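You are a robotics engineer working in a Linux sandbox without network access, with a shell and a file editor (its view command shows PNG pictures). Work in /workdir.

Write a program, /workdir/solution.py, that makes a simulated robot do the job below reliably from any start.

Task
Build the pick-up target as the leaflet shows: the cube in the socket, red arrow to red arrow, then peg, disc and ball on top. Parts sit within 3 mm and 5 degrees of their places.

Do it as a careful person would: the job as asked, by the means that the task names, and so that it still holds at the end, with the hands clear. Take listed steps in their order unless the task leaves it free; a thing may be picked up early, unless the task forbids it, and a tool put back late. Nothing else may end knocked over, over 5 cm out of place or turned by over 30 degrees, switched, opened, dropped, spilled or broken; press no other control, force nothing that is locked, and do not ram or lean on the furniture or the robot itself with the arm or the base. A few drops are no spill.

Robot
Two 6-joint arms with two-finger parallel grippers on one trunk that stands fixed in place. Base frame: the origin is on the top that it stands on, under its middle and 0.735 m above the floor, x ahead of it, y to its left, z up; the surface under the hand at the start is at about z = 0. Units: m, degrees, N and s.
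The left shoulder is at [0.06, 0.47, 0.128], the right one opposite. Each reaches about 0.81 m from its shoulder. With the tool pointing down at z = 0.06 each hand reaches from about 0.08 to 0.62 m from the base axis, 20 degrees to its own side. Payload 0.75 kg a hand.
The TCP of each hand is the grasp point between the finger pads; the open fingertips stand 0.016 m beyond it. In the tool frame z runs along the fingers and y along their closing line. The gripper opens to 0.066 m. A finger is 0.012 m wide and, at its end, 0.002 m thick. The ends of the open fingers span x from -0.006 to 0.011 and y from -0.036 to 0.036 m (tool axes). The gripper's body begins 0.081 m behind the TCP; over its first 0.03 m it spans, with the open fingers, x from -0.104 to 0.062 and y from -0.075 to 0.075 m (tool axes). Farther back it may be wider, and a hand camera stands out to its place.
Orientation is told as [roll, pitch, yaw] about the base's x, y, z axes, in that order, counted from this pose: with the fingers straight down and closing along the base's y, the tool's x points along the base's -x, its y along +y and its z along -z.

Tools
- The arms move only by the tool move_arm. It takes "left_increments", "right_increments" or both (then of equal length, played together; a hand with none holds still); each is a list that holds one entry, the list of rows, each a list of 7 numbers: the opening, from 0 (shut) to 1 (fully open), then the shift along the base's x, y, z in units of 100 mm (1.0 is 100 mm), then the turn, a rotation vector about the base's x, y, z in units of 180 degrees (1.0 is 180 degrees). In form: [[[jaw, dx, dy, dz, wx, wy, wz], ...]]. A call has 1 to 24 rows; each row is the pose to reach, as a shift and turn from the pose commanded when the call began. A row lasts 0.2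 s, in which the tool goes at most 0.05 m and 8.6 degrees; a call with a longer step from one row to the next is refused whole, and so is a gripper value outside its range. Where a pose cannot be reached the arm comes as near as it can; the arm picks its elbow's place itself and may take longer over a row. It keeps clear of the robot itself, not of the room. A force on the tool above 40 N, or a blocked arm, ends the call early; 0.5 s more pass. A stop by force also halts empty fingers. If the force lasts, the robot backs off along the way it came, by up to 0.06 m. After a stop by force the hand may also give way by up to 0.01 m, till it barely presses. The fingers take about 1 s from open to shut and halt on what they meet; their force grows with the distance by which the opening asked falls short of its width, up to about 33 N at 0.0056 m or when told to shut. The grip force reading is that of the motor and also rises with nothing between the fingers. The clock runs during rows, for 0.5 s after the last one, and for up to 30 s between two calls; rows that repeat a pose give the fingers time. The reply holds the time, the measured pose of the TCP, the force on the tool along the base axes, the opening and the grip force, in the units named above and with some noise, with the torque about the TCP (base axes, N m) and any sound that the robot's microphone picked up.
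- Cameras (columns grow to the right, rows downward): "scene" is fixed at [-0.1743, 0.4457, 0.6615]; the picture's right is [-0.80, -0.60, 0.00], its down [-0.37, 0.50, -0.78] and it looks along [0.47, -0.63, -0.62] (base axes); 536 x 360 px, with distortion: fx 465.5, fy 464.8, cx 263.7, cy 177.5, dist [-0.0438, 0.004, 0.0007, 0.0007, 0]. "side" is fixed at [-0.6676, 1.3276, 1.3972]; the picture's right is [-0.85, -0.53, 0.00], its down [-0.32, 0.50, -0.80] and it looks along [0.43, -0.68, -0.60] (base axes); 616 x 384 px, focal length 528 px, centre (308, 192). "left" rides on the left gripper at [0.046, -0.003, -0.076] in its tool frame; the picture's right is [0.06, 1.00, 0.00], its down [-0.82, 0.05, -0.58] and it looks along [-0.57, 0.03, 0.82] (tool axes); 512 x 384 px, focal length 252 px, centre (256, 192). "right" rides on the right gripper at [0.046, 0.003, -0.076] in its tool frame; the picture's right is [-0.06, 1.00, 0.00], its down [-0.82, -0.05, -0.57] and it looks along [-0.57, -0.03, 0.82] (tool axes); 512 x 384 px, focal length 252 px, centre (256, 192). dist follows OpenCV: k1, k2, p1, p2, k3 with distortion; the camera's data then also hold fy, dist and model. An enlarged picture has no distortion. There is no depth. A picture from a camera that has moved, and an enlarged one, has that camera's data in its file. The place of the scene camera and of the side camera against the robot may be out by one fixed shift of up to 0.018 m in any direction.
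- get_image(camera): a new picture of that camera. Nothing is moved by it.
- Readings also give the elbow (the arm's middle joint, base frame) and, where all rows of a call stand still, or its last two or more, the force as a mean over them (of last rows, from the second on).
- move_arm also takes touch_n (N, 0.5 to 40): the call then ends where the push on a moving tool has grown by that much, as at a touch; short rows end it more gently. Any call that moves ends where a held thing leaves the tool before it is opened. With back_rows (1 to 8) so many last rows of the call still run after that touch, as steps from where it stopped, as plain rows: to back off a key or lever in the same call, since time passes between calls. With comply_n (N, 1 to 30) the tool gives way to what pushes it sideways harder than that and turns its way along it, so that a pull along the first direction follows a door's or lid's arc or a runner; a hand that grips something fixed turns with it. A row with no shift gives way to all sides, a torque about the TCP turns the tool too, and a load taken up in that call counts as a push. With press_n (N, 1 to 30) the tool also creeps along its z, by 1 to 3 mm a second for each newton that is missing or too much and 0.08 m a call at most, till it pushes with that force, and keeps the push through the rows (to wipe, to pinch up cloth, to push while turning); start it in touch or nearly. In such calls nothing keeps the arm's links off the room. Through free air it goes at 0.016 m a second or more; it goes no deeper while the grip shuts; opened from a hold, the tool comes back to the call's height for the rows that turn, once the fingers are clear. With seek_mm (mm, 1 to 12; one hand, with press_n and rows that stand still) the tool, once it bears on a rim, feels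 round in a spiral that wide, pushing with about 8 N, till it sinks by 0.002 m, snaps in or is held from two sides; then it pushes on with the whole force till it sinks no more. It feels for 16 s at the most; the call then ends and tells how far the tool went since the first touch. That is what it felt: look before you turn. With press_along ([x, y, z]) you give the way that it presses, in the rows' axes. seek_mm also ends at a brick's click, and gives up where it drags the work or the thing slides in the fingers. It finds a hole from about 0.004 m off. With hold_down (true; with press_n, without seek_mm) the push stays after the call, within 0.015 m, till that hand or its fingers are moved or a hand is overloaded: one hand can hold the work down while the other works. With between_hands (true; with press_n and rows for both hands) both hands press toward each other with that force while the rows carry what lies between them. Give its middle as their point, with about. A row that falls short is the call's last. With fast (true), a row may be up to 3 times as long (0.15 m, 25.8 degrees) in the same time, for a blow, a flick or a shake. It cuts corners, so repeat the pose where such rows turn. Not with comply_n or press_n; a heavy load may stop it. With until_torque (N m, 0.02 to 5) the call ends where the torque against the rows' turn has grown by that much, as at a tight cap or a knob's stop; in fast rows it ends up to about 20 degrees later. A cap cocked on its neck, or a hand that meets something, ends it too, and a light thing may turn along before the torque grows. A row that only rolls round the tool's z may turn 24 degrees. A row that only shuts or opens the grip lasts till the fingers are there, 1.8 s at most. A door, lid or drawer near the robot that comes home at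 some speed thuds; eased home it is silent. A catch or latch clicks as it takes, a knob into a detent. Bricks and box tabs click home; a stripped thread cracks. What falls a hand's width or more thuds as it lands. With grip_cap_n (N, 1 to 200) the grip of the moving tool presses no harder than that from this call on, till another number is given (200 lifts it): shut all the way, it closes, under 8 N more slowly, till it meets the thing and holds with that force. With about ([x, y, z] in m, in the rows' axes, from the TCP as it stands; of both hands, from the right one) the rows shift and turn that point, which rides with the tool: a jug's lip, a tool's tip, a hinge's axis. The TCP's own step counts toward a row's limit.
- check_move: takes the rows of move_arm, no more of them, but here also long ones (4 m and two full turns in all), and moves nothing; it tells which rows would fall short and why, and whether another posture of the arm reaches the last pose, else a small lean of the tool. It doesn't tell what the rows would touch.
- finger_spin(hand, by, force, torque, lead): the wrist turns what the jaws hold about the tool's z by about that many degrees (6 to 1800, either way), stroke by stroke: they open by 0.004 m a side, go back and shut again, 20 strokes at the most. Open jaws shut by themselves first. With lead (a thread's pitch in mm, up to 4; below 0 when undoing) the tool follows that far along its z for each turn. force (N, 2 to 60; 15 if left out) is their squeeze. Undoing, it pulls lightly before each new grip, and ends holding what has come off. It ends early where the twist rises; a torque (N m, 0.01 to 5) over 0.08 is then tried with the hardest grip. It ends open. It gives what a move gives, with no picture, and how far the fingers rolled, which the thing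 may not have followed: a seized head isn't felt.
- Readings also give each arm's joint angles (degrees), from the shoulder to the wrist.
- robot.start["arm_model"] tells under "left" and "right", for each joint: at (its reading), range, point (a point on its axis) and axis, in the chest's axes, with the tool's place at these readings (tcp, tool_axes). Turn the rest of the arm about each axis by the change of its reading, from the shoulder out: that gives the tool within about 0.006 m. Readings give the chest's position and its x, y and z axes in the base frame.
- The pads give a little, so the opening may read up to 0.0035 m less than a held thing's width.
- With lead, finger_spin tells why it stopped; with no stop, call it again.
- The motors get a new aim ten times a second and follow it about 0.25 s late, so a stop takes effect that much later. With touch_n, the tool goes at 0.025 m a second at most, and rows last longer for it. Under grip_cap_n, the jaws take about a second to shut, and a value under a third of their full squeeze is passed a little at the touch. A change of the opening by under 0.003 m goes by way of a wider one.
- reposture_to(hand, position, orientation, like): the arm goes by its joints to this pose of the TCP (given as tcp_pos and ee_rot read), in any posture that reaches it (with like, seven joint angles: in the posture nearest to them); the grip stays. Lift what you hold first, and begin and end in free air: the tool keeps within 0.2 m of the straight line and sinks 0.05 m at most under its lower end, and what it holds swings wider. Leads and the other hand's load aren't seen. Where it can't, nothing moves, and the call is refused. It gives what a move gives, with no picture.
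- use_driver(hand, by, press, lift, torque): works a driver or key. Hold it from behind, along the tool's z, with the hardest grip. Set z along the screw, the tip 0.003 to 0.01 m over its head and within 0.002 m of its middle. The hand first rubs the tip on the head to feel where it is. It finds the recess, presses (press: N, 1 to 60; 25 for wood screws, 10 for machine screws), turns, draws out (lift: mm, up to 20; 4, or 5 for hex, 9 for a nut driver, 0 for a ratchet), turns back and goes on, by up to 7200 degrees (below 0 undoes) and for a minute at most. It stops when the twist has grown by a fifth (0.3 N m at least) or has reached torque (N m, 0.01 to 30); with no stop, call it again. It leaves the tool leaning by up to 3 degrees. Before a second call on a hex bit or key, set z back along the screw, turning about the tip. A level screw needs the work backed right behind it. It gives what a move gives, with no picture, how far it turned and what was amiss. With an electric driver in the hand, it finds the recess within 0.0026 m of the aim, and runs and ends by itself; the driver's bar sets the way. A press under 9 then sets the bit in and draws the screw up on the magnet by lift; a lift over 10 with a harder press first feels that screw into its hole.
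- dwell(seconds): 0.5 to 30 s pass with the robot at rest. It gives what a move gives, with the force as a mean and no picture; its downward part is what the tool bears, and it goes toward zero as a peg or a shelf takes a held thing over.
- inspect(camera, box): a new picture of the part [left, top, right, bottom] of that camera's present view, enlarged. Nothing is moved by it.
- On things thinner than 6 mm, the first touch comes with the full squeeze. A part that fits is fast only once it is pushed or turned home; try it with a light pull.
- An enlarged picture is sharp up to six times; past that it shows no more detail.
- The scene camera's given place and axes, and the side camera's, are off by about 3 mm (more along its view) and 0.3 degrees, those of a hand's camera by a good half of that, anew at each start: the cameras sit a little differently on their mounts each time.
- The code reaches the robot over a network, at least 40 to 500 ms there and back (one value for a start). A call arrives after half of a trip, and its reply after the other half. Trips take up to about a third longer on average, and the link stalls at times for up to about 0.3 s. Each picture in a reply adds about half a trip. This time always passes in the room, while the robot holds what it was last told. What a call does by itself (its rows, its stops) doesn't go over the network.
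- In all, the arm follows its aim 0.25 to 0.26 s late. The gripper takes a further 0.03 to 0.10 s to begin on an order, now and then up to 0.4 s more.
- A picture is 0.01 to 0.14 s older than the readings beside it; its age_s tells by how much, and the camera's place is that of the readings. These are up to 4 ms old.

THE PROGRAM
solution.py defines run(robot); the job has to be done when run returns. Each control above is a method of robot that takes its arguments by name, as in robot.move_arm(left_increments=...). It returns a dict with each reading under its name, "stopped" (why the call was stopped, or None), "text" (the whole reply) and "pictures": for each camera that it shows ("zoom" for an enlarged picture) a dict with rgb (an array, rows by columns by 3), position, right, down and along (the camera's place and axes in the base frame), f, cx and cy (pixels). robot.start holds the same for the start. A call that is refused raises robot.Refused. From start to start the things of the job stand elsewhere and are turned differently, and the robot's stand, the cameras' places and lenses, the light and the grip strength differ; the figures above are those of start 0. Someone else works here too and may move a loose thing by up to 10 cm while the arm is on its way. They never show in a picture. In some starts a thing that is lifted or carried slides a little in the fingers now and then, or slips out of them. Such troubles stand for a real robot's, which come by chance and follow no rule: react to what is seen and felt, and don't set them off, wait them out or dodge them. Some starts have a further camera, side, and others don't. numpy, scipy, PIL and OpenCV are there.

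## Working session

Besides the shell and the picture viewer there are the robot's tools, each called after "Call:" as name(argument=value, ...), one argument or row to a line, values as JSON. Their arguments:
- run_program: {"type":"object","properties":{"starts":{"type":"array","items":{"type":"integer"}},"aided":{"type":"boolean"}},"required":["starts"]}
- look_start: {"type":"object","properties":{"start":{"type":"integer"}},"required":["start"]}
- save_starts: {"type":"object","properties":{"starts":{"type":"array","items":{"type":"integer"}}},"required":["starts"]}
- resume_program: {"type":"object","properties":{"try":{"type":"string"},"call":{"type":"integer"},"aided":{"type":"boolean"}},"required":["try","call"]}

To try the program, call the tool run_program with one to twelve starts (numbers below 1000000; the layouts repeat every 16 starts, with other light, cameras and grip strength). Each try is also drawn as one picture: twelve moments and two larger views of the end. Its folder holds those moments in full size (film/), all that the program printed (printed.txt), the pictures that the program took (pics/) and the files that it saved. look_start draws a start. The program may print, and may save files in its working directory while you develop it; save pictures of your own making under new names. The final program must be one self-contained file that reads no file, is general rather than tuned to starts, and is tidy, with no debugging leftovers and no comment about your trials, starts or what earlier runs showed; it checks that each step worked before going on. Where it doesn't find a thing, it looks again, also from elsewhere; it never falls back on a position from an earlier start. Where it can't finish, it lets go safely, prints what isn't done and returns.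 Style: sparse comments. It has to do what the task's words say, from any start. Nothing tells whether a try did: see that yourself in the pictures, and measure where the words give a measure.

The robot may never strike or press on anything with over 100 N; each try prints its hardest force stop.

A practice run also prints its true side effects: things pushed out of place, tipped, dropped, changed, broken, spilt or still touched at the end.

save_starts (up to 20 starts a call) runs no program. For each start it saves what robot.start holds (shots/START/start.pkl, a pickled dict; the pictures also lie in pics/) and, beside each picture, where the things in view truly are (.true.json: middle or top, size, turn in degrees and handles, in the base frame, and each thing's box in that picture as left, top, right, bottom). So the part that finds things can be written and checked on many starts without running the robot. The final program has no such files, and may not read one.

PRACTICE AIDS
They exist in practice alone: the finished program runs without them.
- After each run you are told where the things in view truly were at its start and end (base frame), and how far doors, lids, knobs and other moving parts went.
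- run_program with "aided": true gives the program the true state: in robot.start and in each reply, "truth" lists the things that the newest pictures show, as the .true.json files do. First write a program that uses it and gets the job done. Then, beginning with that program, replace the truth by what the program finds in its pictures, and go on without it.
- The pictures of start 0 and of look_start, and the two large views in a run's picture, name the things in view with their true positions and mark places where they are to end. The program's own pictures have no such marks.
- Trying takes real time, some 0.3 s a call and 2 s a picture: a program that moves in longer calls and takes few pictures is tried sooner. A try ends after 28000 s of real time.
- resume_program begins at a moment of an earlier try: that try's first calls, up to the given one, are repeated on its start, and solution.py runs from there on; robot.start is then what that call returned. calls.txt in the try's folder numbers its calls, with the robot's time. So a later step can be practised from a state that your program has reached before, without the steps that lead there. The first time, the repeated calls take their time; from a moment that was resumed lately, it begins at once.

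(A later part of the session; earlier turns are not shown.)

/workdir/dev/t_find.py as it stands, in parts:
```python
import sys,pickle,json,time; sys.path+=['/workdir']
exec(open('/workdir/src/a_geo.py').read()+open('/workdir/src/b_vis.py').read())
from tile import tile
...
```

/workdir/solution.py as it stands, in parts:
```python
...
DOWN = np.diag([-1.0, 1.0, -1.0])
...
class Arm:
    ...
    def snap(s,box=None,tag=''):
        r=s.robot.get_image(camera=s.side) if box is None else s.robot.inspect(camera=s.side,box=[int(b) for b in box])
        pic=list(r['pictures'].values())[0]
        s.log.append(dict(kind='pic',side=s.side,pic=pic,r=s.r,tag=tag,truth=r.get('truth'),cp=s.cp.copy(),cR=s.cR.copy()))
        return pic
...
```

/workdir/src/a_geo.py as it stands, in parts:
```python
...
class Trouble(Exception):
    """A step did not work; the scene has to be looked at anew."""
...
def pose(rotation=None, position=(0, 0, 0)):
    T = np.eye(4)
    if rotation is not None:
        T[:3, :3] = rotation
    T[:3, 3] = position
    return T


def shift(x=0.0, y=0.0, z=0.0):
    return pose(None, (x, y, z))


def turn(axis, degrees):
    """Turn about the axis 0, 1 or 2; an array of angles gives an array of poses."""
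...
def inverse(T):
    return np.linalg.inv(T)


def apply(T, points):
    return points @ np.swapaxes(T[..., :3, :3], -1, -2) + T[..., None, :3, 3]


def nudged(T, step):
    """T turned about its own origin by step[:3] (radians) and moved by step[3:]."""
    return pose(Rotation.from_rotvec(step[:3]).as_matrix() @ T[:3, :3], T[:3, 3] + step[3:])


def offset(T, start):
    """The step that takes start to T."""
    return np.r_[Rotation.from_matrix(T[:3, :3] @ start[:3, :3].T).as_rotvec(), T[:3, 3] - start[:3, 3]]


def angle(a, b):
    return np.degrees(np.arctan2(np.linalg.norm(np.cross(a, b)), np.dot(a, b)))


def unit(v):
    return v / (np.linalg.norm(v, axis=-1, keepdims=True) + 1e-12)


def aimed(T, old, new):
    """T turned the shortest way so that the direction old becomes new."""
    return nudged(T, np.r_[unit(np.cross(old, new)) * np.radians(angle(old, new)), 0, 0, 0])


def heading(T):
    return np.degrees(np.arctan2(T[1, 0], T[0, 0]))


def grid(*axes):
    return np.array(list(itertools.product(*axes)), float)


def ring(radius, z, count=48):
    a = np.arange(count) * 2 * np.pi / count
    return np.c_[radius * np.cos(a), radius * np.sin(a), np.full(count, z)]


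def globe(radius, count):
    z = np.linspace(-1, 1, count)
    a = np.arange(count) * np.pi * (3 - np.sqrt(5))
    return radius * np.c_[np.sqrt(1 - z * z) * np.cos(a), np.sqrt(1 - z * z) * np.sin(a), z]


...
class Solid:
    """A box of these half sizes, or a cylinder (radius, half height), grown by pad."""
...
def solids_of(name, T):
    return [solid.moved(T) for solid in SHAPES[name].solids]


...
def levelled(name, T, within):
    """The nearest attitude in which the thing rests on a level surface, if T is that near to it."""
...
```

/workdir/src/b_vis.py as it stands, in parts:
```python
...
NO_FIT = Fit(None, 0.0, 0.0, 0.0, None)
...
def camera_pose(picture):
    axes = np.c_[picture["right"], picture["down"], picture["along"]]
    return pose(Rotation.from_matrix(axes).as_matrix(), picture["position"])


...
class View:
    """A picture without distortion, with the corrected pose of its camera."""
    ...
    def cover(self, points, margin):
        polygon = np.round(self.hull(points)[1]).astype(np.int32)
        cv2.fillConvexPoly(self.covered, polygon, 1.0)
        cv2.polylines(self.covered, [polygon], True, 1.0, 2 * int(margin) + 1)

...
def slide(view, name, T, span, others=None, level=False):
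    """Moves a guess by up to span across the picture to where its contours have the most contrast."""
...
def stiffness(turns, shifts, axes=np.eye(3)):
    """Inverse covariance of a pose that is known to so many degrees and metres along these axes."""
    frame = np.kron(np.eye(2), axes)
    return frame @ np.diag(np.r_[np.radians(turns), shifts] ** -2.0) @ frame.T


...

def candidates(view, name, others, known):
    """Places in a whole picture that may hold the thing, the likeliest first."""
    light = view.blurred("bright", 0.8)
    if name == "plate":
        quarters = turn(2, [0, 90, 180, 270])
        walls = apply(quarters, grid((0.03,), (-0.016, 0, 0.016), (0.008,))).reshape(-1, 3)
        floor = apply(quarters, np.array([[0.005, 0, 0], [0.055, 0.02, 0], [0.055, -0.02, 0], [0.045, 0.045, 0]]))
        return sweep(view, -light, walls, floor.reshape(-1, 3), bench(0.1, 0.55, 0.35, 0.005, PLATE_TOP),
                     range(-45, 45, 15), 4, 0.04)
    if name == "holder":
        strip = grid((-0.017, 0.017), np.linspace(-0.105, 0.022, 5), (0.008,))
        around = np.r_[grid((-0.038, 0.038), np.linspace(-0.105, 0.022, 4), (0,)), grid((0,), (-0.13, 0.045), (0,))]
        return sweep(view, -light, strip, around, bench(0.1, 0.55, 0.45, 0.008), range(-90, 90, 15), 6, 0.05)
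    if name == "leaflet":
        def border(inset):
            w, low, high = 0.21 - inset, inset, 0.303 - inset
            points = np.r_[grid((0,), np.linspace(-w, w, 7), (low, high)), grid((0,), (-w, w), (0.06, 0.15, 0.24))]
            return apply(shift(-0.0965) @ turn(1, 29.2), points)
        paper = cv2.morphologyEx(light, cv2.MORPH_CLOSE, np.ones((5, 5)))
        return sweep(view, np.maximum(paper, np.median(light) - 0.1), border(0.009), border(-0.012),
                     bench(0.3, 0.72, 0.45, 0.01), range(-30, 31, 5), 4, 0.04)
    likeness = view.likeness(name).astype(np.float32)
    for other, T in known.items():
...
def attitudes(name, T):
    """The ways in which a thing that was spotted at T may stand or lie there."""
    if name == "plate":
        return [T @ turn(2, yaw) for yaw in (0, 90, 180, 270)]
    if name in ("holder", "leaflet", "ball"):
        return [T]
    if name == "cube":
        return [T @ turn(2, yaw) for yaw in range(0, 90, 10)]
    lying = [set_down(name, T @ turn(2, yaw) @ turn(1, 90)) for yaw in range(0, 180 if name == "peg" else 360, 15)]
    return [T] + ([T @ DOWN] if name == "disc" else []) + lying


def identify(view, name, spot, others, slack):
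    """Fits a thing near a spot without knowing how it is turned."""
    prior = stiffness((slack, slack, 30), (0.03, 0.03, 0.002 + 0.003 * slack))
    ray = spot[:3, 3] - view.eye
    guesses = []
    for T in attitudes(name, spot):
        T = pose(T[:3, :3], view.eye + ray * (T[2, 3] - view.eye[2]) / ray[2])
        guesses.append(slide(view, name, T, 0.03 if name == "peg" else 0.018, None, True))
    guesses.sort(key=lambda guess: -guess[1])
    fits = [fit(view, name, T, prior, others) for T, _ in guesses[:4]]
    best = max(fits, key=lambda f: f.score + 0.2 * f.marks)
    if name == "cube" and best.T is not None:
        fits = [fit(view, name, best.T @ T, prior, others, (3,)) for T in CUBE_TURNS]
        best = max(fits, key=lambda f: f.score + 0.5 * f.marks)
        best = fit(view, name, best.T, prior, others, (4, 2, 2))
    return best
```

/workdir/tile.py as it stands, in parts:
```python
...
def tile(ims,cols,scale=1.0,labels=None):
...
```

```bash
cd /workdir; python3 - <<'E'
import re
s=open('src/b_vis.py').read()
a=s.index('    if name == "holder":\n        strip'); b=s.index('    if name == "leaflet":\n        def border')
s=s[:a]+s[b:]
s=s.replace('''    if name in ("holder", "leaflet", "ball"):
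        return [T]
''','''    if name in ("leaflet", "ball"):
        return [T]
    if name == "holder":
        return [T @ turn(2, yaw) for yaw in range(0, 360, 15)]
''')
s=s.replace("def candidates(view, name, others, known):","def candidates(view, name, known):")
s=s.replace('''    guesses.sort(key=lambda guess: -guess[1])
    fits = [fit(view, name, T, prior, others) for T, _ in guesses[:4]]
    best = max(fits, key=lambda f: f.score + 0.2 * f.marks)
''','''    guesses = guesses[:1] + sorted(guesses[1:], key=lambda guess: -guess[1])[:4]
    fits = [fit(view, name, T, prior, others) for T, _ in guesses]
    best = max(fits, key=lambda f: f.score + 0.2 * f.marks + 0.08 * (f is fits[0] and name != "cube"))
''')
open('src/b_vis.py','w').write(s)
E
cat > src/c_arm.py <<'E'
# ---------------------------------------------------------------- the arms

SIDES = {"left": -1.0, "right": 1.0}
UPPER_ARM, ELBOW_OFFSET, FOREARM, HAND = 0.3, 0.05955, 0.3, 0.1997
LIMITS = np.array([[-170, -95, 26, -110, 14, -168], [170, 66, 172, 110, 120, 168]], float)
FULL_OPENING = 0.066
# Friction leaves each joint this many degrees behind its command.
JOINT_LAG = np.array([0.2, 0.85, 0.3, 0.2, 0.25, 0.25])


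def shoulder_of(side):
    return np.array([0.06, -0.47 * SIDES[side], 0.128])


def links(side, q):
    """Poses of the elbow and of the tool."""
    s, q = SIDES[side], np.asarray(q, float)
    elbow = shift(*shoulder_of(side)) @ turn(2, s * q[..., 0]) @ turn(1, q[..., 1]) @ shift(ELBOW_OFFSET, 0, UPPER_ARM)
    elbow = elbow @ turn(1, q[..., 2])
    wrist = elbow @ shift(z=FOREARM) @ turn(2, s * q[..., 3]) @ turn(1, q[..., 4]) @ turn(2, s * q[..., 5])
    return elbow, wrist @ shift(z=HAND)


def forward(side, q):
    return links(side, q)[1]


def joints(side, T):
    """Joint angles for tool poses, with the elbow up; beyond reach the arm comes out stretched."""
    s = SIDES[side]
    w = T[..., :3, 3] - HAND * T[..., :3, 2] - shoulder_of(side)
    out, upper = np.hypot(w[..., 0], w[..., 1]), np.hypot(UPPER_ARM, ELBOW_OFFSET)
    bend = np.arccos(np.clip((out ** 2 + w[..., 2] ** 2 - upper ** 2 - FOREARM ** 2) / (2 * upper * FOREARM), -1, 1))
    lean = np.arctan2(out, w[..., 2]) - np.arctan2(FOREARM * np.sin(bend), upper + FOREARM * np.cos(bend))
    bearing, crook = np.arctan2(w[..., 1], w[..., 0]), np.arctan2(ELBOW_OFFSET, UPPER_ARM)
    M = turn(1, -np.degrees(lean + bend)) @ turn(2, -np.degrees(bearing)) @ T
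    return np.degrees(np.stack([
        s * bearing, lean - crook, bend + crook, s * np.arctan2(M[..., 1, 2], M[..., 0, 2]),
        np.arccos(np.clip(M[..., 2, 2], -1, 1)), s * np.arctan2(M[..., 2, 1], -M[..., 2, 0])], -1))


def finger_corners(opening, s):
    inner = opening / 2
    return np.r_[grid((-0.004, 0.007), (s * inner, s * (inner + 0.003)), (0.016,)),
                 grid((-0.028, 0.028), (s * inner, s * (inner + 0.023)), (-0.052,))]


def hand_points(opening):
    """Points on the gripper in the tool frame, and the room that each of them needs."""
    fingers = [corners[:4] + share * (corners[4:] - corners[:4])
               for corners in (finger_corners(opening, s) for s in (-1, 1)) for share in np.linspace(0, 1, 8)]
    fingers = np.concatenate(fingers + [(f[:2] + f[2:]) / 2 for f in fingers])
    body = np.r_[grid((-0.028, 0, 0.028), np.linspace(-0.072, 0.072, 9), (-0.072, -0.11)),
                 grid((-0.1, -0.08, -0.055), (-0.018, 0.018), (-0.087, -0.13)),
                 grid((0.04, 0.056), (-0.01, 0.01), (-0.07, -0.09))]
    wrist = grid((0,), (0,), (-0.14, -0.17, -0.2))
    return np.r_[fingers, body, wrist], np.r_[np.zeros(len(fingers)), np.full(len(body), 0.008), np.full(3, 0.05)]


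def mounting(error):
    return nudged(np.eye(4), np.r_[np.radians(error[6:9]), error[9:12] / 1000])


def camera_correction(side, q, error):
    """Takes the hand camera's pose as read to its true pose."""
    return forward(side, q + error[:6]) @ mounting(error) @ inverse(forward(side, q))


class Arm:
    """Moves one arm along joint paths, commanding ahead by the lag that friction gives each joint."""

    def __init__(self, robot, side):
        self.robot, self.side = robot, side
        self.error = np.zeros(12)  # of the joint readings (degrees) and the camera's mount (degrees, mm)
        self.read(robot.start)
        sag = np.clip(self.q[1] + self.q[2] + self.q[4] - 180, 0, 1.5) * np.array([0, 0.6, 0.4, 0, 0, 0])
        self.command = self.q - sag
        self.lead = np.array([-sag - JOINT_LAG, -sag + JOINT_LAG])
        self.opening = FULL_OPENING
        self.load, self.in_hand = None, None

    def read(self, reply):
        rotation = Rotation.from_euler("xyz", reply[self.side + "_ee_rot"], degrees=True).as_matrix()
        self.q = joints(self.side, pose(rotation, reply[self.side + "_tcp_pos"]) @ DOWN)
        self.width = reply[self.side + "_gripper_width"]
        self.force = np.array(reply[self.side + "_wrist_force"])

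    def tool_at(self, q):
        return forward(self.side, q + self.error[:6])

    def joints_for(self, T):
        return joints(self.side, T) - self.error[:6]

    @property
    def tool(self):
        return self.tool_at(self.q)

    def send(self, commands, **options):
        """Plays commanded joint angles as rows, cut to the length that a row may have."""
        last, poses = self.command, []
        for q in commands:
            step = offset(forward(self.side, q), forward(self.side, last))
            pieces = int(max(np.linalg.norm(step[:3]) / np.radians(7), np.linalg.norm(step[3:]) / 0.042)) + 1
            poses += [last + (q - last) * (k + 1) / pieces for k in range(pieces)]
            last = q
        jaw = float(np.clip(self.opening / FULL_OPENING, 0, 1))
        for first in range(0, len(poses), 24):
            start, chunk = forward(self.side, self.command), poses[first:first + 24]
            steps = [offset(forward(self.side, q), start) for q in chunk]
            rows = [[jaw] + (step[3:] * 10).tolist() + (step[:3] / np.pi).tolist() for step in steps]
            reply = self.robot.move_arm(**{self.side + "_increments": [rows]}, **options)
            self.read(reply)
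            self.command = chunk[-1]
            if reply["stopped"]:
                self.command = self.q + self.lead.mean(0)
                raise Trouble(f"the {self.side} arm was stopped: {reply['stopped']}")

    def follow(self, path, free=True):
        """Goes through these joint readings. In free air the lag is learnt from where it ends."""
        at, command = self.q.copy(), self.command.copy()
        start, way, commands = self.q, np.zeros(6, int), []
        for q in path:
            moving = np.abs(q - at) > 0.02
            way = np.where(moving, np.sign(q - at), way).astype(int)
            at = np.where(moving, q, at)
            command = np.where(moving, q + np.where(way > 0, self.lead[1], self.lead[0]), command)
            commands.append(command)
        self.send(commands)
        if free:
            miss = np.clip(at - self.q, -1, 1) * (way != 0)
            far = np.abs(at - start).max() > 4
            for row, sign in enumerate((-1, 1)):
                self.lead[row] += miss * np.where(way == sign, 0.6, 0.5 * far)
            middle, half = self.lead.mean(0), np.diff(self.lead, axis=0)[0] / 2
            self.lead = middle + np.outer((-1, 1), np.clip(half, 0.3 * JOINT_LAG, 1.8 * JOINT_LAG))

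    def line(self, T, pace=0.012, free=True):
        """Moves the tool straight to T, by pace in a row."""
        start = self.tool
        step = offset(T, start)
        count = int(max(np.linalg.norm(step[3:]) / pace, np.linalg.norm(step[:3]) / np.radians(4))) + 1
        path = self.joints_for(np.array([nudged(start, step * (k + 1) / count) for k in range(count)]))
        if path[:, 2].min() + self.error[2] < 15 or np.abs(np.diff(np.r_[[self.q], path], axis=0)).max() > 45:
            raise Trouble(f"the {self.side} arm cannot go straight to its aim")
        self.follow(path, free)

    def shifted(self, q, point, move, free=(0, 1, 2)):
        """The readings at which a point of the tool has moved that far, by these joints alone."""
        free, q = list(free), q.copy()
        aim = apply(self.tool_at(q), point[None])[0] + move
        for _ in range(3):
            here = apply(self.tool_at(q), point[None])[0]
            slopes = apply(self.tool_at(q + 0.01 * np.eye(6)[free]), point[None])[:, 0] - here
            q[free] += 0.01 * np.linalg.lstsq(slopes.T, aim - here, rcond=None)[0]
        return q

    def settle(self, T, point, sideways, height=0.002, degrees=0.9, tries=8):
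        """Corrects until the tool stands at T, as judged at one point of it. Tells if it got there."""
        aim = apply(T, point[None])[0]
        for attempt in range(tries + 1):
            miss = aim - apply(self.tool, point[None])[0]
            askew = np.degrees(np.linalg.norm(offset(T, self.tool)[:3])) > degrees
            if np.hypot(*miss[:2]) < sideways and abs(miss[2]) < height and not askew:
                return True
            if attempt == tries:
                return False
            q = self.joints_for(T) if askew else self.shifted(self.q, point, miss)
            # A joint that is near enough is left alone, as the least step would make it jump.
            effect = apply(self.tool_at(self.q + np.diag(q - self.q)), point[None])[:, 0] - (aim - miss)
            idle = (np.hypot(*effect.T[:2]) < 0.5 * sideways) & (np.abs(effect[:, 2]) < 0.5 * height)
            idle &= np.abs(q - self.q) < 0.3 * degrees
            self.follow([q if idle.all() else np.where(idle, self.q, q)])

    def set_jaws(self, opening):
        self.opening = opening
        self.send([self.command] * 3)


E
cat > src/d_plan.py <<'E'
# ---------------------------------------------------------------- planning

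def fixtures():
    """The robot's own camera mast and arm bases."""
    mast = [Solid(shift(), (0.05, 0.11)), Solid(shift(z=0.05) @ turn(1, -13) @ shift(z=0.3), (0.03, 0.3))]
    return mast + [Solid(shift(0.06, 0.47 * s), half) for s in (-1, 1) for half in ((0.075, 0.16), (0.11, 0.02))]


def clearances(arm, q, opening, solids, load=None):
    """For each set of readings, the room to the nearest solid and to the bench top."""
    points, room = hand_points(opening)
    if load is not None:
        points, room = np.r_[points, load], np.r_[room, np.zeros(len(load))]
    elbow, tool = links(arm.side, q + arm.error[:6])
    world = np.concatenate([apply(tool, points), apply(elbow, grid((0,), (0,), np.linspace(0, FOREARM, 7)))], 1)
    room = np.r_[room, np.full(7, 0.045)]
    nearest = np.full(len(q), 0.1)
    for solid in solids:
        nearest = np.minimum(nearest, (solid.distance(world) - room).min(1))
    return nearest, (world[..., 2] - room).min(1)


def posture_cost(q):
    within = ((q > LIMITS[0]) & (q < LIMITS[1])).all(-1)
    strain = (np.maximum(55 - q[..., 2], 0) / 22) ** 2 + (np.maximum(35 - q[..., 4], 0) / 20) ** 2
    return np.where(within, strain + (q[..., 3] / 50) ** 2 + 0.3 * (q[..., 5] / 120) ** 2, np.inf)


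def stand_cost(arm, tools, opening, solids, stages):
    """Cost of each tool pose by posture and room; stages(tools) gives the poses on the way to them."""
    q = np.stack([arm.joints_for(T) for T in [tools] + stages(tools)], 1)
    cost = posture_cost(q).max(1)
    cost[np.abs(np.diff(q, axis=1)).max((1, 2)) > 60] = np.inf
    usable = np.flatnonzero(np.isfinite(cost))
    for k in np.array_split(usable, len(usable) // 100 + 1) if len(usable) else []:
        room, floor = (c.reshape(len(k), -1).min(1) for c in clearances(arm, q[k].reshape(-1, 6), opening, solids))
        crowding = 4 * (np.maximum(0.022 - room, 0) / 0.016) ** 3
        cost[k] += np.where((room > 0.0015) & (floor > 0.001), crowding, np.inf)
    return cost


def opening_for(name):
    return min(PARTS[name].width + 0.022, FULL_OPENING)


def backed_off(tools):
    return [tools @ shift(z=-d) for d in (0.02, 0.045, 0.075)] + [shift(z=0.045) @ tools]


def grips(name, lying):
    """Tool poses in the part's frame, by turn about its axis and by tilt, and the cost of each tilt."""
    yaws = np.arange(0, 360, 90 if name == "cube" else 15)
    tilts = np.arange(-65, 66, 10) if lying else np.array([-20, -10, 0, 8, 15, 22, 30])
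    if name == "ball":
        tilts = np.arange(-45, 46, 15)
    height = PARTS[name].grip * (0.3 if lying and name != "peg" else 1)
    tools = turn(2, yaws)[:, None] @ shift(z=height) @ turn(1, -tilts)[None] @ DOWN
    liked = {"cube": 4, "peg": 9, "disc": 9, "ball": 0}[name]
    cost = ((tilts - liked) / (30 if name == "ball" else 18)) ** 2
    if name in ("peg", "disc"):
        cost += np.maximum(-tilts, 0) / 5  # the fingers would hide what lies below
    return tools, cost


def usable(tools):
    """Whether the tool points down enough, with its fingers about level."""
    return (tools[..., 2, 2] < -0.55) & (np.abs(tools[..., 2, 1]) < 0.2)


def grip_costs(arm, name, T, tools, solids, placing):
    def stages(poses):
        if not placing:
            return backed_off(poses)
        return [shift(z=PARTS[name].entry + 0.03) @ poses] + [poses @ shift(z=-d) for d in (0.03, 0.06)]

    world = (T @ tools).reshape(-1, 4, 4)
    cost = np.full(len(world), np.inf)
    k = usable(world)
    if k.any():
        cost[k] = stand_cost(arm, world[k], opening_for(name), solids, stages)
    return cost.reshape(tools.shape[:2])


Transfer = namedtuple("Transfer", "cost arm start grip goal")


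def best_transfer(arms, name, T, goal, here, there):
    """The cheapest grip with which one arm takes a part at T and sets it at goal."""
    lying = abs(T[2, 2]) < 0.7 or abs(goal[2, 2]) < 0.7
    tools, tilt_cost = grips(name, lying)
    best = Transfer(np.inf, None, T, None, goal)
    for arm in arms:
        take = grip_costs(arm, name, T, tools, here, False) + tilt_cost
        if not np.isfinite(take).any():
            continue
        put = grip_costs(arm, name, goal, tools, there, True)
        if name == "ball":
            put = (put + tilt_cost).min()
        elif name != "cube":
            put = put.min(0)
        total = take + put
        k = np.unravel_index(total.argmin(), total.shape)
        if total[k] < best.cost:
            best = Transfer(total[k], arm, T, tools[k], goal)
    return best


def route(arm, end, solids):
    """A joint path to the readings end that keeps clear of the solids."""
    def sampled(stops):
        path = []
        for a, b in zip(stops, stops[1:]):
            tools = arm.tool_at(np.linspace(a, b, 7))
            steps = np.array([offset(*pair) for pair in zip(tools[1:], tools)])
            length = np.linalg.norm(steps, axis=1) * 0 + np.linalg.norm(steps[:, 3:], axis=1) / 0.03
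            count = int(np.maximum(length, np.linalg.norm(steps[:, :3], axis=1) / np.radians(6)).sum()) + 1
            path += list(np.linspace(a, b, count + 1)[1:])
        return np.array(path)

    def withdrawn(q, up, inward):
        T = arm.tool_at(q)
        home = unit((shoulder_of(arm.side) - T[:3, 3]) * (1, 1, 0))
        return arm.joints_for(shift(*(up * UP + inward * home)) @ T)

    load = None
    if arm.load:
        points = SHAPES[arm.load].contours[0].points
        load = apply(arm.in_hand, points[::len(points) // 40 + 1])
    start = arm.q
    ends = np.minimum(*clearances(arm, np.array([start, end]), arm.width, solids, load))
    options = [[start, end]]
    for up, inward in itertools.product((0, 0.03, 0.07, 0.12, 0.18), (0, 0.05, 0.12, 0.2)):
        a, b = withdrawn(start, up, inward), withdrawn(end, up, inward)
        first, last = withdrawn(start, min(up, 0.05), 0), withdrawn(end, min(up, 0.05), 0)
        options += [[start, a, end], [start, b, end], [start, a, b, end], [start, first, a, b, last, end]]
    options = [stops for stops in options if all(np.isfinite(posture_cost(q)) for q in stops[1:-1])]
    best, best_room = None, -np.inf
    for path in sorted((sampled(stops) for stops in options), key=len):
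        room = np.minimum(*clearances(arm, path, arm.width, solids, load))
        tips = arm.tool_at(path)[:, :3, 3]
        away = [np.linalg.norm(tips - arm.tool_at(q)[:3, 3], axis=1) for q in (start, end)]
        wanted = np.minimum(0.03, np.minimum(*(e - 0.004 + 0.2 * d for e, d in zip(ends, away))))
        spare = (room - wanted).min()
        if spare > best_room:
            best, best_room = path, spare
        if spare >= 0:
            break
    if best_room < -0.018:
        raise Trouble(f"no clear way for the {arm.side} arm")
    return best


E
cat > src/e_job.py <<'E'
# ---------------------------------------------------------------- the job

TCP = np.zeros(3)


class Job:
    def __init__(self, robot):
        self.robot = robot
        self.arms = {side: Arm(robot, side) for side in SIDES}
        self.fixed_cameras = {name: np.eye(4) for name in ("scene", "side") if name in robot.start["pictures"]}
        self.sizes = {name: np.array(p["rgb"].shape[1::-1]) for name, p in robot.start["pictures"].items()}
        self.lenses = {}
        self.at = {}
        self.built = []

    # ------------------------------------------------------------ looking

    def solids(self, *without):
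        return [s for name, T in self.at.items() if name not in without for s in solids_of(name, T)]

    def obstacles(self, arm, *without):
        solids = self.solids(*without) + fixtures()
        for other in self.arms.values():
            if other is not arm:
                solids.append(Solid(other.tool @ shift(z=-0.1), (0.11, 0.12)))
        return solids

    def view(self, camera, picture):
        if camera in self.fixed_cameras:
            return View(picture, self.fixed_cameras[camera])
        arm = self.arms[camera]
        view = View(picture, camera_correction(camera, arm.q, arm.error))
        for s in (-1, 1):
            inner = arm.width / 2
            for corners in (finger_corners(arm.width, s), grid((-0.02, 0.029), (s * inner, s * (inner + 0.03)), (-0.052, -0.06))):
                view.cover(apply(arm.tool, corners), view.f * 0.018)
        return view

    def whole(self, camera):
        picture = self.robot.get_image(camera=camera)["pictures"][camera]
        view = self.view(camera, picture)
        mount = inverse(self.arms[camera].tool) @ view.T if camera in self.arms else camera_pose(picture)
        self.lenses[camera] = (mount, view.f, view.centre)
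        return view

    def close_up(self, camera, points, margin):
        """An enlarged picture around these points, or None if they are out of the camera's view."""
        if camera not in self.lenses:
            self.whole(camera)
        mount, f, centre = self.lenses[camera]
        c = apply(inverse((self.arms[camera].tool if camera in self.arms else self.fixed_cameras[camera]) @ mount), points)
        size = self.sizes[camera]
        if c[:, 2].min() < 0.015:
            return None
        pixels, pad = c[:, :2] / c[:, 2:] * f + centre, margin * f / c[:, 2].mean()
        low, high = np.maximum(pixels.min(0) - pad, 0), np.minimum(pixels.max(0) + pad, size)
        if (high - low).min() < 8:
            return None
        extent = size * np.clip(((high - low) / size).max(), 0.19, 0.98)
        low = np.clip((low + high - extent) / 2, 0, size - extent)
        box = [int(v) for v in np.r_[low, low + extent]]
        return self.view(camera, self.robot.inspect(camera=camera, box=box)["pictures"]["zoom"])

    def occluders(self, name):
        held = [s for arm in self.arms.values() if arm.load not in (None, name)
                for s in solids_of(arm.load, arm.tool @ arm.in_hand)]
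        return self.solids(name) + held

    def track(self, camera, name, T, span=0.012, slack=1.0, view=None):
        """Measures a thing that should be within span of T, and tilted from it by slack at most."""
        if view is None:
            points = np.concatenate([c.points for c in SHAPES[name].contours])
            view = self.close_up(camera, apply(T, points), span + 0.004)
        if view is None:
            return NO_FIT
        others = self.occluders(name)
        guess = slide(view, name, T, span, others, True)[0]
        prior = stiffness((slack, slack, 8), (0.02, 0.02, 0.002 + 0.002 * slack))
        return fit(view, name, guess, prior, others)

    def spot(self, camera, name):
        """Searches the whole picture of one camera for a thing."""
        view = self.whole(camera)
        known = {other: T for other, T in self.at.items() if other != name}
        best = NO_FIT
        for place in candidates(view, name, known):
            reach = {"leaflet": 0, "plate": 0.085, "peg": 0.05}.get(name, 0.035)
            close = self.close_up(camera, place[:3, 3] + globe(reach, 40), 0.012) if reach else view
            if close is not None:
                found = identify(close, name, place, self.occluders(name), 1.0)
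                if found.score > best.score and found.seen > 0.3:
                    best = found
            if best.score > 0.7:
                break
        return best

    def find(self, name, needed=0.55):
        """Looks for a thing with the fixed cameras, then with the hands' cameras from several places."""
        self.at.pop(name, None)
        for camera, lookout in [(c, None) for c in self.fixed_cameras] + self.lookouts():
            try:
                if lookout is not None:
                    self.travel(self.arms[camera], lookout)
            except Trouble:
                continue
            found = self.spot(camera, name)
            if found.score > needed:
                self.at[name] = levelled(name, found.T, 6)
                return found
        raise Trouble(f"the {name} is nowhere to be seen")

    def lookouts(self):
        return [(side, shift(*shoulder_of(side)[:2], z) @ turn(2, s * bearing) @ shift(out) @ turn(1, 12) @ DOWN)
                for bearing, out, z in ((65, 0.27, 0.25), (30, 0.24, 0.28), (95, 0.25, 0.22), (-5, 0.22, 0.28))
                for side, s in SIDES.items()]

    def measure_load(self, arm, view=None):
        """Measures how the part sits in the fingers."""
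        name, tool = arm.load, arm.tool
        if arm.width < PARTS[name].width - 0.008:
            raise Trouble(f"the {name} is not in the fingers")
        T = tool @ arm.in_hand
        view = view or self.close_up(arm.side, apply(T, SHAPES[name].contours[0].points), 0.008)
        prior = stiffness((2, 12, 3), (0.006, 0.002, 0.008), tool[:3, :3])
        others = self.occluders(name)
        best = fit(view, name, T, prior, others, (12, 8, 5, 3, 2, 2))
        for pivot in (0, -12, 12, -25, 25) if best.score < 0.75 else ():
            guess = slide(view, name, tool @ turn(1, pivot) @ arm.in_hand, 0.012, others)[0]
            best = max(best, fit(view, name, guess, prior, others, (12, 8, 5, 3, 2, 2)), key=lambda f: f.score)
        if best.score < 0.45:
            raise Trouble(f"the {name} cannot be made out in the fingers")
        arm.in_hand = inverse(tool) @ best.T

    # ------------------------------------------------------------ moving

    def travel(self, arm, T):
        for other in self.arms.values():
            if other is not arm:
                self.park(other)
        arm.follow(route(arm, arm.joints_for(T), self.obstacles(arm)))

    def park(self, arm):
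        T = shift(0.27, shoulder_of(arm.side)[1], 0.24) @ DOWN
        if np.linalg.norm(arm.tool[:3, 3] - T[:3, 3]) > 0.05:
            arm.follow(route(arm, arm.joints_for(T), self.obstacles(arm)))

    # ------------------------------------------------------------ calibrating

    def viewpoints(self, arm, target, roll, tilt, distance):
        """A clear tool pose near the one asked for, from which the hand's camera sees the target."""
        line = target - shoulder_of(arm.side)
        options = grid(roll + np.arange(-30, 31, 15), np.arange(-10, 51, 6), distance + np.array([0, 0.04, 0.08]))
        tools = (shift(*target) @ turn(2, np.degrees(np.arctan2(line[1], line[0]))) @ turn(1, -options[:, 1])
                 @ turn(2, options[:, 0]) @ DOWN)
        ahead = np.array([0.046, 0, -0.076]) + options[:, 2:] * unit(np.array([-0.24, 0, 1]))
        tools[:, :3, 3] -= (tools[:, :3, :3] @ ahead[..., None])[..., 0]
        q = arm.joints_for(tools)
        room = np.minimum(*clearances(arm, q, arm.width, self.obstacles(arm)))
        cost = (((options - (roll, tilt, distance)) / (25, 20, 0.06)) ** 2).sum(1) + posture_cost(q)
        cost[room < 0.04] = np.inf
        return tools[cost.argmin()] if np.isfinite(cost.min()) else None

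    def calibrate(self):
        """Finds the errors of the joint readings and camera mounts from several views of the plate."""
        plate, sightings = self.at["plate"], []
        for arm in self.arms.values():
            for roll, tilt, distance in ((0, 0, 0.29), (60, 0, 0.23), (0, 28, 0.23), (-60, 0, 0.23), (0, 5, 0.21)):
                T = self.viewpoints(arm, plate[:3, 3], roll, tilt, distance)
                if T is None:
                    continue
                self.travel(arm, T)
                first = not any(side == arm.side for side, *_ in sightings)
                found = self.track(arm.side, "plate", plate, *((0.05, 5) if first else (0.02, 3)))
                if found.score < 0.6:
                    continue
                as_read = inverse(camera_correction(arm.side, arm.q, arm.error)) @ found.T
                spread = inverse(found.information + stiffness((5,) * 3, (0.02,) * 3))
                spread += inverse(stiffness((0.15, 0.15, 0.1), (0.0003,) * 3))
                sightings.append((arm.side, arm.q, as_read, np.linalg.cholesky(inverse(spread)).T))
                plate = self.solve_errors(sightings)
            if sum(side == arm.side for side, *_ in sightings) < 2:
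                raise Trouble(f"the {arm.side} hand did not get a good view of the plate")
            self.park(arm)
        change = plate @ inverse(self.at["plate"])
        self.at = {name: shift(*(plate - self.at["plate"])[:3, 3]) @ T for name, T in self.at.items()}
        self.at["plate"] = plate
        for camera in self.fixed_cameras:
            found = self.track(camera, "plate", plate, 0.04, 0.3)
            if found.score > 0.5:
                self.fixed_cameras[camera] = shift(*(plate - found.T)[:3, 3]) @ self.fixed_cameras[camera]

    def solve_errors(self, sightings):
        usual = np.r_[0.5, 0.7, 0.7, 3, 3, 3, 0.25, 0.25, 0.25, 2, 2, 2]
        seen = self.at["plate"]

        def plate_at(x):
            return shift(seen[0, 3] + x[0] / 1000, seen[1, 3] + x[1] / 1000, PLATE_TOP) @ turn(2, heading(seen) + x[2])

        def misses(x):
            errors, plate = dict(zip(SIDES, x[3:].reshape(2, 12))), plate_at(x)
            return np.concatenate([weight @ offset(camera_correction(side, q, errors[side]) @ T, plate)
                                   for side, q, T, weight in sightings] + [x / np.r_[10, 10, 0.6, usual, usual]])

        x = least_squares(misses, np.r_[0, 0, 0, np.concatenate([arm.error for arm in self.arms.values()])],
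                          loss="soft_l1", f_scale=2, max_nfev=15).x
        for arm, error in zip(self.arms.values(), x[3:].reshape(2, 12)):
            arm.error = error
        return plate_at(x)

    # ------------------------------------------------------------ taking and setting

    def pick(self, name, transfer):
        arm, grip, T = transfer.arm, transfer.grip, transfer.start
        arm.opening = opening_for(name)
        self.at[name] = T
        self.travel(arm, T @ grip @ shift(z=-0.075))
        for standoff in (0.04, 0.0, None):
            found = self.track(arm.side, name, T, 0.016 if standoff else 0.008)
            if found.score < 0.55 or np.linalg.norm((found.T - transfer.start)[:2, 3]) > 0.025:
                if not standoff:
                    arm.line(arm.tool @ shift(z=-0.06))
                raise Trouble(f"the {name} is not where it was")
            T = self.at[name] = levelled(name, found.T, 4)
            if standoff == 0:
                arm.settle(T @ grip @ shift(z=-0.04), TCP, 0.002, 0.004, 1.5, 2)
            if standoff is not None:
                arm.line(T @ grip @ shift(z=-standoff), 0.008)
        arm.settle(T @ grip, TCP, 0.0015, 0.002, 1.5, 4)
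        arm.set_jaws(0.0)
        if abs(arm.width - PARTS[name].width + 0.001) > 0.005:
            arm.set_jaws(opening_for(name))
            arm.line(arm.tool @ shift(z=-0.06))
            raise Trouble(f"the fingers did not close on the {name}")
        del self.at[name]
        arm.load, arm.in_hand = name, inverse(arm.tool) @ T
        arm.in_hand[1, 3] = 0
        arm.line(shift(z=0.045) @ arm.tool, 0.007)
        self.measure_load(arm)

    def seat_of(self, name):
        part = PARTS[name]
        top = apply(self.at[part.base], np.array([[0, 0, part.seat]]))[0]
        return shift(*top) @ turn(2, heading(self.at["plate"]))

    def tool_for(self, arm, goal, like=None):
        """The tool pose that puts the held part at goal; a round part keeps the turn it has with like."""
        name = arm.load
        if name == "cube":
            return goal @ inverse(arm.in_hand)
        T = (arm.tool if like is None else like) @ arm.in_hand
        if name != "ball":
            T = aimed(T, T[:3, 2], goal[:3, 2])
        return pose(T[:3, :3], goal[:3, 3]) @ inverse(arm.in_hand)

    def choose_stand(self, arm, goal):
        """The best tool pose for setting down the held part as it now sits in the fingers."""
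        name = arm.load
        tools = self.tool_for(arm, goal)[None]
        if name != "cube":
            about = goal if name != "ball" else pose(None, goal[:3, 3])
            tools = about @ turn(2, np.arange(0, 360, 10)) @ inverse(about) @ tools[0]
        extra = 0
        if name == "ball":
            tools, extra = grips(name, False)
            extra = np.tile(extra, len(tools))
            tools = tools.reshape(-1, 4, 4)
            tools[:, :3, 3] = goal[:3, 3] - tools[:, :3, :3] @ arm.in_hand[:3, 3]
        cost = grip_costs(arm, name, np.eye(4), tools[None], self.obstacles(arm), True)[0] + extra
        if not np.isfinite(cost.min()):
            raise Trouble(f"the {name} cannot be set down as it is held")
        return tools[cost.argmin()]

    def measure_seat(self, arm, span):
        """Measures the held part and the thing that it goes on."""
        name = arm.load
        base = PARTS[name].base
        found = self.track(arm.side, base, self.at[base], span, 1.5 if base in ("peg", "disc") else 0.5)
        self.measure_load(arm)
        if found.score < 0.5:
            return False
        self.at[base] = found.T
        return True

    def insert(self, arm):
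        name, part = arm.load, PARTS[arm.load]
        stand = self.choose_stand(arm, self.seat_of(name))
        self.travel(arm, shift(z=part.entry + 0.03) @ stand)
        if not self.measure_seat(arm, 0.008):
            raise Trouble(f"the {part.base} is not where it was")
        gap, bite = 0.004, 0.005
        for attempt in range(8):
            arm.line(shift(z=part.entry + gap + 0.004) @ self.tool_for(arm, self.seat_of(name), stand), 0.006)
            self.measure_seat(arm, 0.003)
            seated = self.tool_for(arm, self.seat_of(name), stand)
            tip = apply(arm.in_hand, np.array([[0, 0, -part.half_height * (name != "ball")]]))[0]
            # The last millimetres are made by the shoulder alone, which moves without jumps.
            entering = arm.joints_for(shift(z=part.entry - 0.001) @ seated)
            slope = (apply(arm.tool_at(entering + [0, 1, 0, 0, 0, 0]), tip[None]) - apply(arm.tool_at(entering), tip[None]))[0, 2]
            poised = arm.tool_at(entering + [0, (gap + 0.001) / slope, 0, 0, 0, 0])
            ok = arm.settle(poised, tip, 0.7 * part.play, 0.002, tries=14)

            def height():
                return (apply(arm.tool, tip[None]) - apply(seated, tip[None]))[0, 2]

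            print(name, "poised", ok, np.round((apply(arm.tool, tip[None]) - apply(poised, tip[None]))[0] * 1000, 2), np.round(np.degrees(offset(arm.tool, poised)[:3]), 2), "h", round(height() * 1000, 1))
            aim = max(part.entry - bite - 0.002, -0.002)
            drop = np.array([0, (aim - height()) / slope, 0, 0, 0, 0])
            arm.follow([arm.q + drop * k / 6 for k in range(1, 7)], False)
            print(name, "entered", round(height() * 1000, 1), "of", part.entry * 1000, arm.force)
            if height() < max(part.entry - bite + 0.001, 0.0015):
                break
            arm.line(shift(z=gap + 0.003) @ arm.tool, 0.004, False)
        else:
            raise Trouble(f"the {name} does not go in")
        for _ in range(3 if name != "ball" else 0):
            before = height()
            arm.line(shift(z=-before - 0.003) @ arm.tool, 0.004, False)
            print(name, "pushed", round(height() * 1000, 1), arm.force)
            if before - height() < 0.001:
                break
        self.release(arm)

    def set_aside(self, arm, goal):
        stand = self.choose_stand(arm, goal)
        self.travel(arm, shift(z=0.04) @ stand)
        self.measure_load(arm)
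        stand = self.tool_for(arm, goal, stand)
        arm.line(shift(z=0.008) @ stand, 0.008)
        arm.line(shift(z=-0.003) @ stand, 0.003, False)
        self.release(arm)

    def release(self, arm):
        name = arm.load
        self.at[name] = arm.tool @ arm.in_hand
        arm.load = None
        arm.set_jaws(opening_for(name))
        arm.line(arm.tool @ shift(z=-0.06), 0.008)

    # ------------------------------------------------------------ the steps

    def is_seated(self, arm, name):
        """Measures a part and the thing below it from where the hand is."""
        base = PARTS[name].base
        below = self.track(arm.side, base, self.at[base], 0.005)
        if below.score > 0.5:
            self.at[base] = below.T
        found = self.track(arm.side, name, self.at[name], 0.006, 2)
        if found.score < 0.5:
            return False
        self.at[name] = found.T
        seat = self.seat_of(name)
        miss = offset(found.T, seat)
        askew = 0 if name == "ball" else np.degrees(np.linalg.norm(miss[:3])) if name == "cube" else angle(found.T[:3, 2], UP)
        print(name, "seated?", np.round(miss[3:] * 1000, 1), round(askew, 1), round(below.score, 2), round(found.score, 2))
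        return np.hypot(*miss[3:5]) < 0.003 and abs(miss[5]) < 0.003 and askew < 5

    def plan(self, name):
        arms = list(self.arms.values())
        solids = self.solids(name) + fixtures()
        best = best_transfer(arms, name, self.at[name], self.seat_of(name), solids, solids)
        print(name, "plan", round(best.cost, 2), best.arm and best.arm.side)
        if best.arm is None:
            raise Trouble(f"no grip is found for the {name}")
        return best

    def add(self, name):
        self.find(name)
        transfer = self.plan(name)
        self.pick(name, transfer)
        self.insert(transfer.arm)
        if not self.is_seated(transfer.arm, name):
            print(f"the {name} does not sit in its place")

    def survey(self):
        for name in ("leaflet", "plate", "ball", "peg", "cube", "disc"):
            self.find(name, 0.4 if name == "leaflet" else 0.55)
        foot = shift(*self.at["peg"][:2, 3])
        view = self.close_up("scene", foot[:3, 3] + ring(0.12, 0), 0.0)
        found = identify(view, "holder", foot, self.occluders("holder"), 0.5)
        if found.score > 0.4:
            self.at["holder"] = levelled("holder", found.T, 6)

    def work(self):
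        for arm in self.arms.values():
            self.park(arm)
        self.survey()
        self.calibrate()
        self.survey_again = None
        for name in PARTS:
            self.add(name)
        for arm in self.arms.values():
            self.park(arm)


def run(robot):
    Job(robot).work()
E
cat > dev/wrap.py <<'E'


# ---- development wrapper
import pickle as _pk, time as _tm, traceback as _tb
np.set_printoptions(precision=2, suppress=True, linewidth=170)
_N = {'drilled cube': 'cube', 'round peg': 'peg', 'cup disc': 'disc', 'hard ball': 'ball', 'leaflet': 'leaflet'}
class _Rec:
    def __init__(s, robot):
        s.r = robot; s.start = robot.start; s.Refused = robot.Refused; s.log = []; s.truth = {}; s.fits = []; s.t = 0
    def __getattr__(s, name):
        def call(**kw):
            r = getattr(s.r, name)(**kw)
            for t in r.get('truth') or []:
                if t['name'] in _N: s.truth[_N[t['name']]] = t
            s.t = r.get('time_s', s.t)
            c = dict(r); c['pictures'] = {k: {a: b for a, b in p.items() if a != 'rgb'} for k, p in r['pictures'].items()}
            s.log.append((name, kw, c))
            if r.get('stopped') or 'short' in r['text'] or 'sound' in r['text'] or 'heard' in r['text']:
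                print('   !!', len(s.log), r.get('stopped'), [l for l in r['text'].split('\n') if 'short' in l or 'sound' in l or 'heard' in l])
            return r
        return call
_run = run
def _debug(rec):
    global fit, print
    import builtins
    def print(*a): builtins.print(f'[{len(rec.log)}]', *a)
    _fit = fit
    def fit(view, name, T, prior, others, *a):
        f = _fit(view, name, T, prior, others, *a)
        rec.fits.append((getattr(view, 'call', None), name, view.T, T, f.T, f.score, prior, [(s.place, s.half, s.pad) for s in others], np.packbits(view.covered > 0) if not rec.fits or rec.fits[-1][0] != view.call else None))
        return f
    _vi = View.__init__
    def vi(s, *a): _vi(s, *a); s.call = len(rec.log)
    View.__init__ = vi
    def tr(name, T):
        t = rec.truth.get(name)
        if T is None: return ''
        return f"{T[:3,3]*1000} tilt {angle(T[:3,2],UP):.1f} hd {heading(T):.1f}" + (f" | true {np.array(t['centre'])*1000} tilt {t['tilt']} yaw {t['yaw']}" if t else '')
    def wrap(meth, after):
        old = getattr(Job, meth)
        def new(s, *a, **k):
            r = old(s, *a, **k); after(s, r, *a); return r
        setattr(Job, meth, new)
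    wrap('track', lambda s, r, cam, name, *a: print(f'  track {cam} {name} {r.score:.2f} seen {r.seen:.2f}', tr(name, r.T)))
    wrap('spot', lambda s, r, cam, name, *a: print(f'  spot {cam} {name} {r.score:.2f} seen {r.seen:.2f} marks {r.marks:.2f}', tr(name, r.T)))
    wrap('measure_load', lambda s, r, arm, *a: print(f'  load {arm.load} {rec.fits[-1][5]:.2f} w {arm.width} in', arm.in_hand[:3, 3] * 1000, np.degrees(np.arcsin(arm.in_hand[:2, 2])), tr(arm.load, arm.tool @ arm.in_hand)))
    wrap('calibrate', lambda s, r: print('  calib', tr('plate', s.at['plate']), *[a.error for a in s.arms.values()], *[T[:3, 3] * 1000 for T in s.fixed_cameras.values()]))
def run(robot):
    rec = _Rec(robot); _debug(rec); t0 = _tm.process_time()
    try:
        _run(rec)
    except Exception:
        print(_tb.format_exc())
    _pk.dump(dict(log=rec.log, fits=rec.fits, start=robot.start), open('log.pkl', 'wb'))
    print('cpu', round(_tm.process_time() - t0), 'sim', rec.t)
E
cat > mk.sh <<'E'
#!/bin/bash
cd /workdir; cat src/[a-e]_*.py > core.py
if [ "$1" = final ]; then cp core.py solution.py; else cat core.py dev/wrap.py $1 > solution.py; fi
python3 -c "import ast;ast.parse(open('/workdir/solution.py').read())"
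E
chmod +x mk.sh; ./mk.sh
```

```text
(no output)
```

Call:
run_program(
  starts=[9],
  aided=true,
)

```text
start 9: the program ran to its end; ended at 74 s after 66 calls; force stops 0; side effects: tg cube is still touched; picture: runs/007_start9/film.png
truly, at the start (base frame, m): drilled cube middle [0.181, 0.118, 0.025], turned -147.0 degrees; round peg middle [0.305, -0.162, 0.048], turned 90.0 degrees; cup disc middle [0.326, 0.129, 0.013], turned 110.0 degrees; hard ball middle [0.314, -0.103, 0.025], turned -17.0 degrees; leaflet middle [0.55, 0.007, 0.133], turned -89.0 degrees; tennis ball middle [0.615, -0.4, 0.033], turned -90.0 degrees
truly, at the end (base frame, m): drilled cube middle [0.294, 0.0, 0.033], turned -90.0 degrees; round peg middle [0.305, -0.162, 0.048], turned 90.0 degrees; cup disc middle [0.326, 0.129, 0.013], turned 110.0 degrees; hard ball middle [0.314, -0.103, 0.025], turned -17.0 degrees; leaflet middle [0.55, 0.007, 0.133], turned -89.0 degrees; clipboard middle [0.415, -0.52, 0.009], turned -93.0 degrees; tennis ball middle [0.615, -0.4, 0.033], turned -90.0 degrees
ck right plate 0.99 seen 0.83 [297.14   4.03   8.04] tilt 0.0 hd 0.5
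[44]   track right plate 0.99 seen 0.86 [295.51  -2.97   8.47] tilt 0.1 hd 0.4
[46]   track scene plate 0.85 seen 0.96 [294.76 -14.96   0.94] tilt 0.4 hd 0.1
[47]   track side plate 0.91 seen 0.90 [292.82  -9.11   2.96] tilt 0.1 hd 0.2
[47]   calib [295.41  -2.28   8.  ] tilt 0.0 hd 0.4 [-1.46  0.37 -0.92  3.22  1.35 -1.27 -0.07  0.11  0.01  0.15 -0.67 -2.01] [-0.29 -1.46  1.69  1.23 -1.06 -4.36 -0.04 -0.1  -0.02  0.44  0.16  4.11] [ 0.65 12.67  7.06] [2.59 6.82 5.04]
[49]   spot scene cube 0.09 seen 1.00 marks 0.05 [218.    62.74  26.6 ] tilt 0.4 hd -147.9 | true [181. 118.  25.] tilt 0 yaw -147.0
[52]   spot side cube 0.97 seen 1.00 marks 0.91 [184.41 122.67  19.17] tilt 0.5 hd -57.2 | true [181. 118.  25.] tilt 0 yaw -147.0
[52] cube plan 4.15 left
[54]   track left cube 0.90 seen 1.00 [179.85 113.33  26.18] tilt 0.4 hd -56.8 | true [181. 118.  25.] tilt 0 yaw -147.0
[56]   track left cube 0.88 seen 1.00 [179.91 113.97  25.94] tilt 0.3 hd -56.8 | true [181. 118.  25.] tilt 0 yaw -147.0
[58]   track left cube 0.78 seen 0.91 [180.24 114.09  26.26] tilt 0.6 hd -56.6 | true [181. 118.  25.] tilt 0 yaw -147.0
[61]   load cube 0.17 w 0.0492 in [ 0.19 -0.38  9.96] [ 0.3  -0.25] [178.34 114.16  69.64] tilt 0.2 hd -56.4 | true [179. 118.  68.] tilt 0 yaw -147.0
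[63]   track left plate 0.98 seen 0.34 [295.64  -1.7    7.86] tilt 0.5 hd 0.6
[64]   load cube 0.18 w 0.0492 in [-0.87  1.11 10.64] [ 0.44 -0.58] [297.59   0.67  74.6 ] tilt 0.7 hd 0.8 | true [298.   2.  74.] tilt 1 yaw -90.0
[66]   track left plate 0.91 seen 0.37 [295.42  -1.86   7.76] tilt 0.6 hd 0.4
[66] Traceback (most recent call last):
  File "solution.py", line 1290, in run
    _run(rec)
    ~~~~^^^^^
  File "solution.py", line 1239, in run
    Job(robot).work()
    ~~~~~~~~~~~~~~~^^
  File "solution.py", line 1233, in work
    self.add(name)
    ~~~~~~~~^^^^^^
  File "solution.py", line 1213, in add
    self.insert(transfer.arm)
    ~~~~~~~~~~~^^^^^^^^^^^^^^
  File "solution.py", line 1136, in insert
    self.measure_seat(arm, 0.003)
    ~~~~~~~~~~~~~~~~~^^^^^^^^^^^^
  File "solution.py", line 1121, in measure_seat
    self.measure_load(arm)
    ~~~~~~~~~~~~~~~~~^^^^^
  File "solution.py", line 1281, in new
    r = old(s, *a, **k); after(s, r, *a); return r
  File "solution.py", line 964, in measure_load
    raise Trouble(f"the {name} is not in the fingers")
<run_path>.Trouble: the cube is not in the fingers

[66] cpu 9 sim 73.4
```

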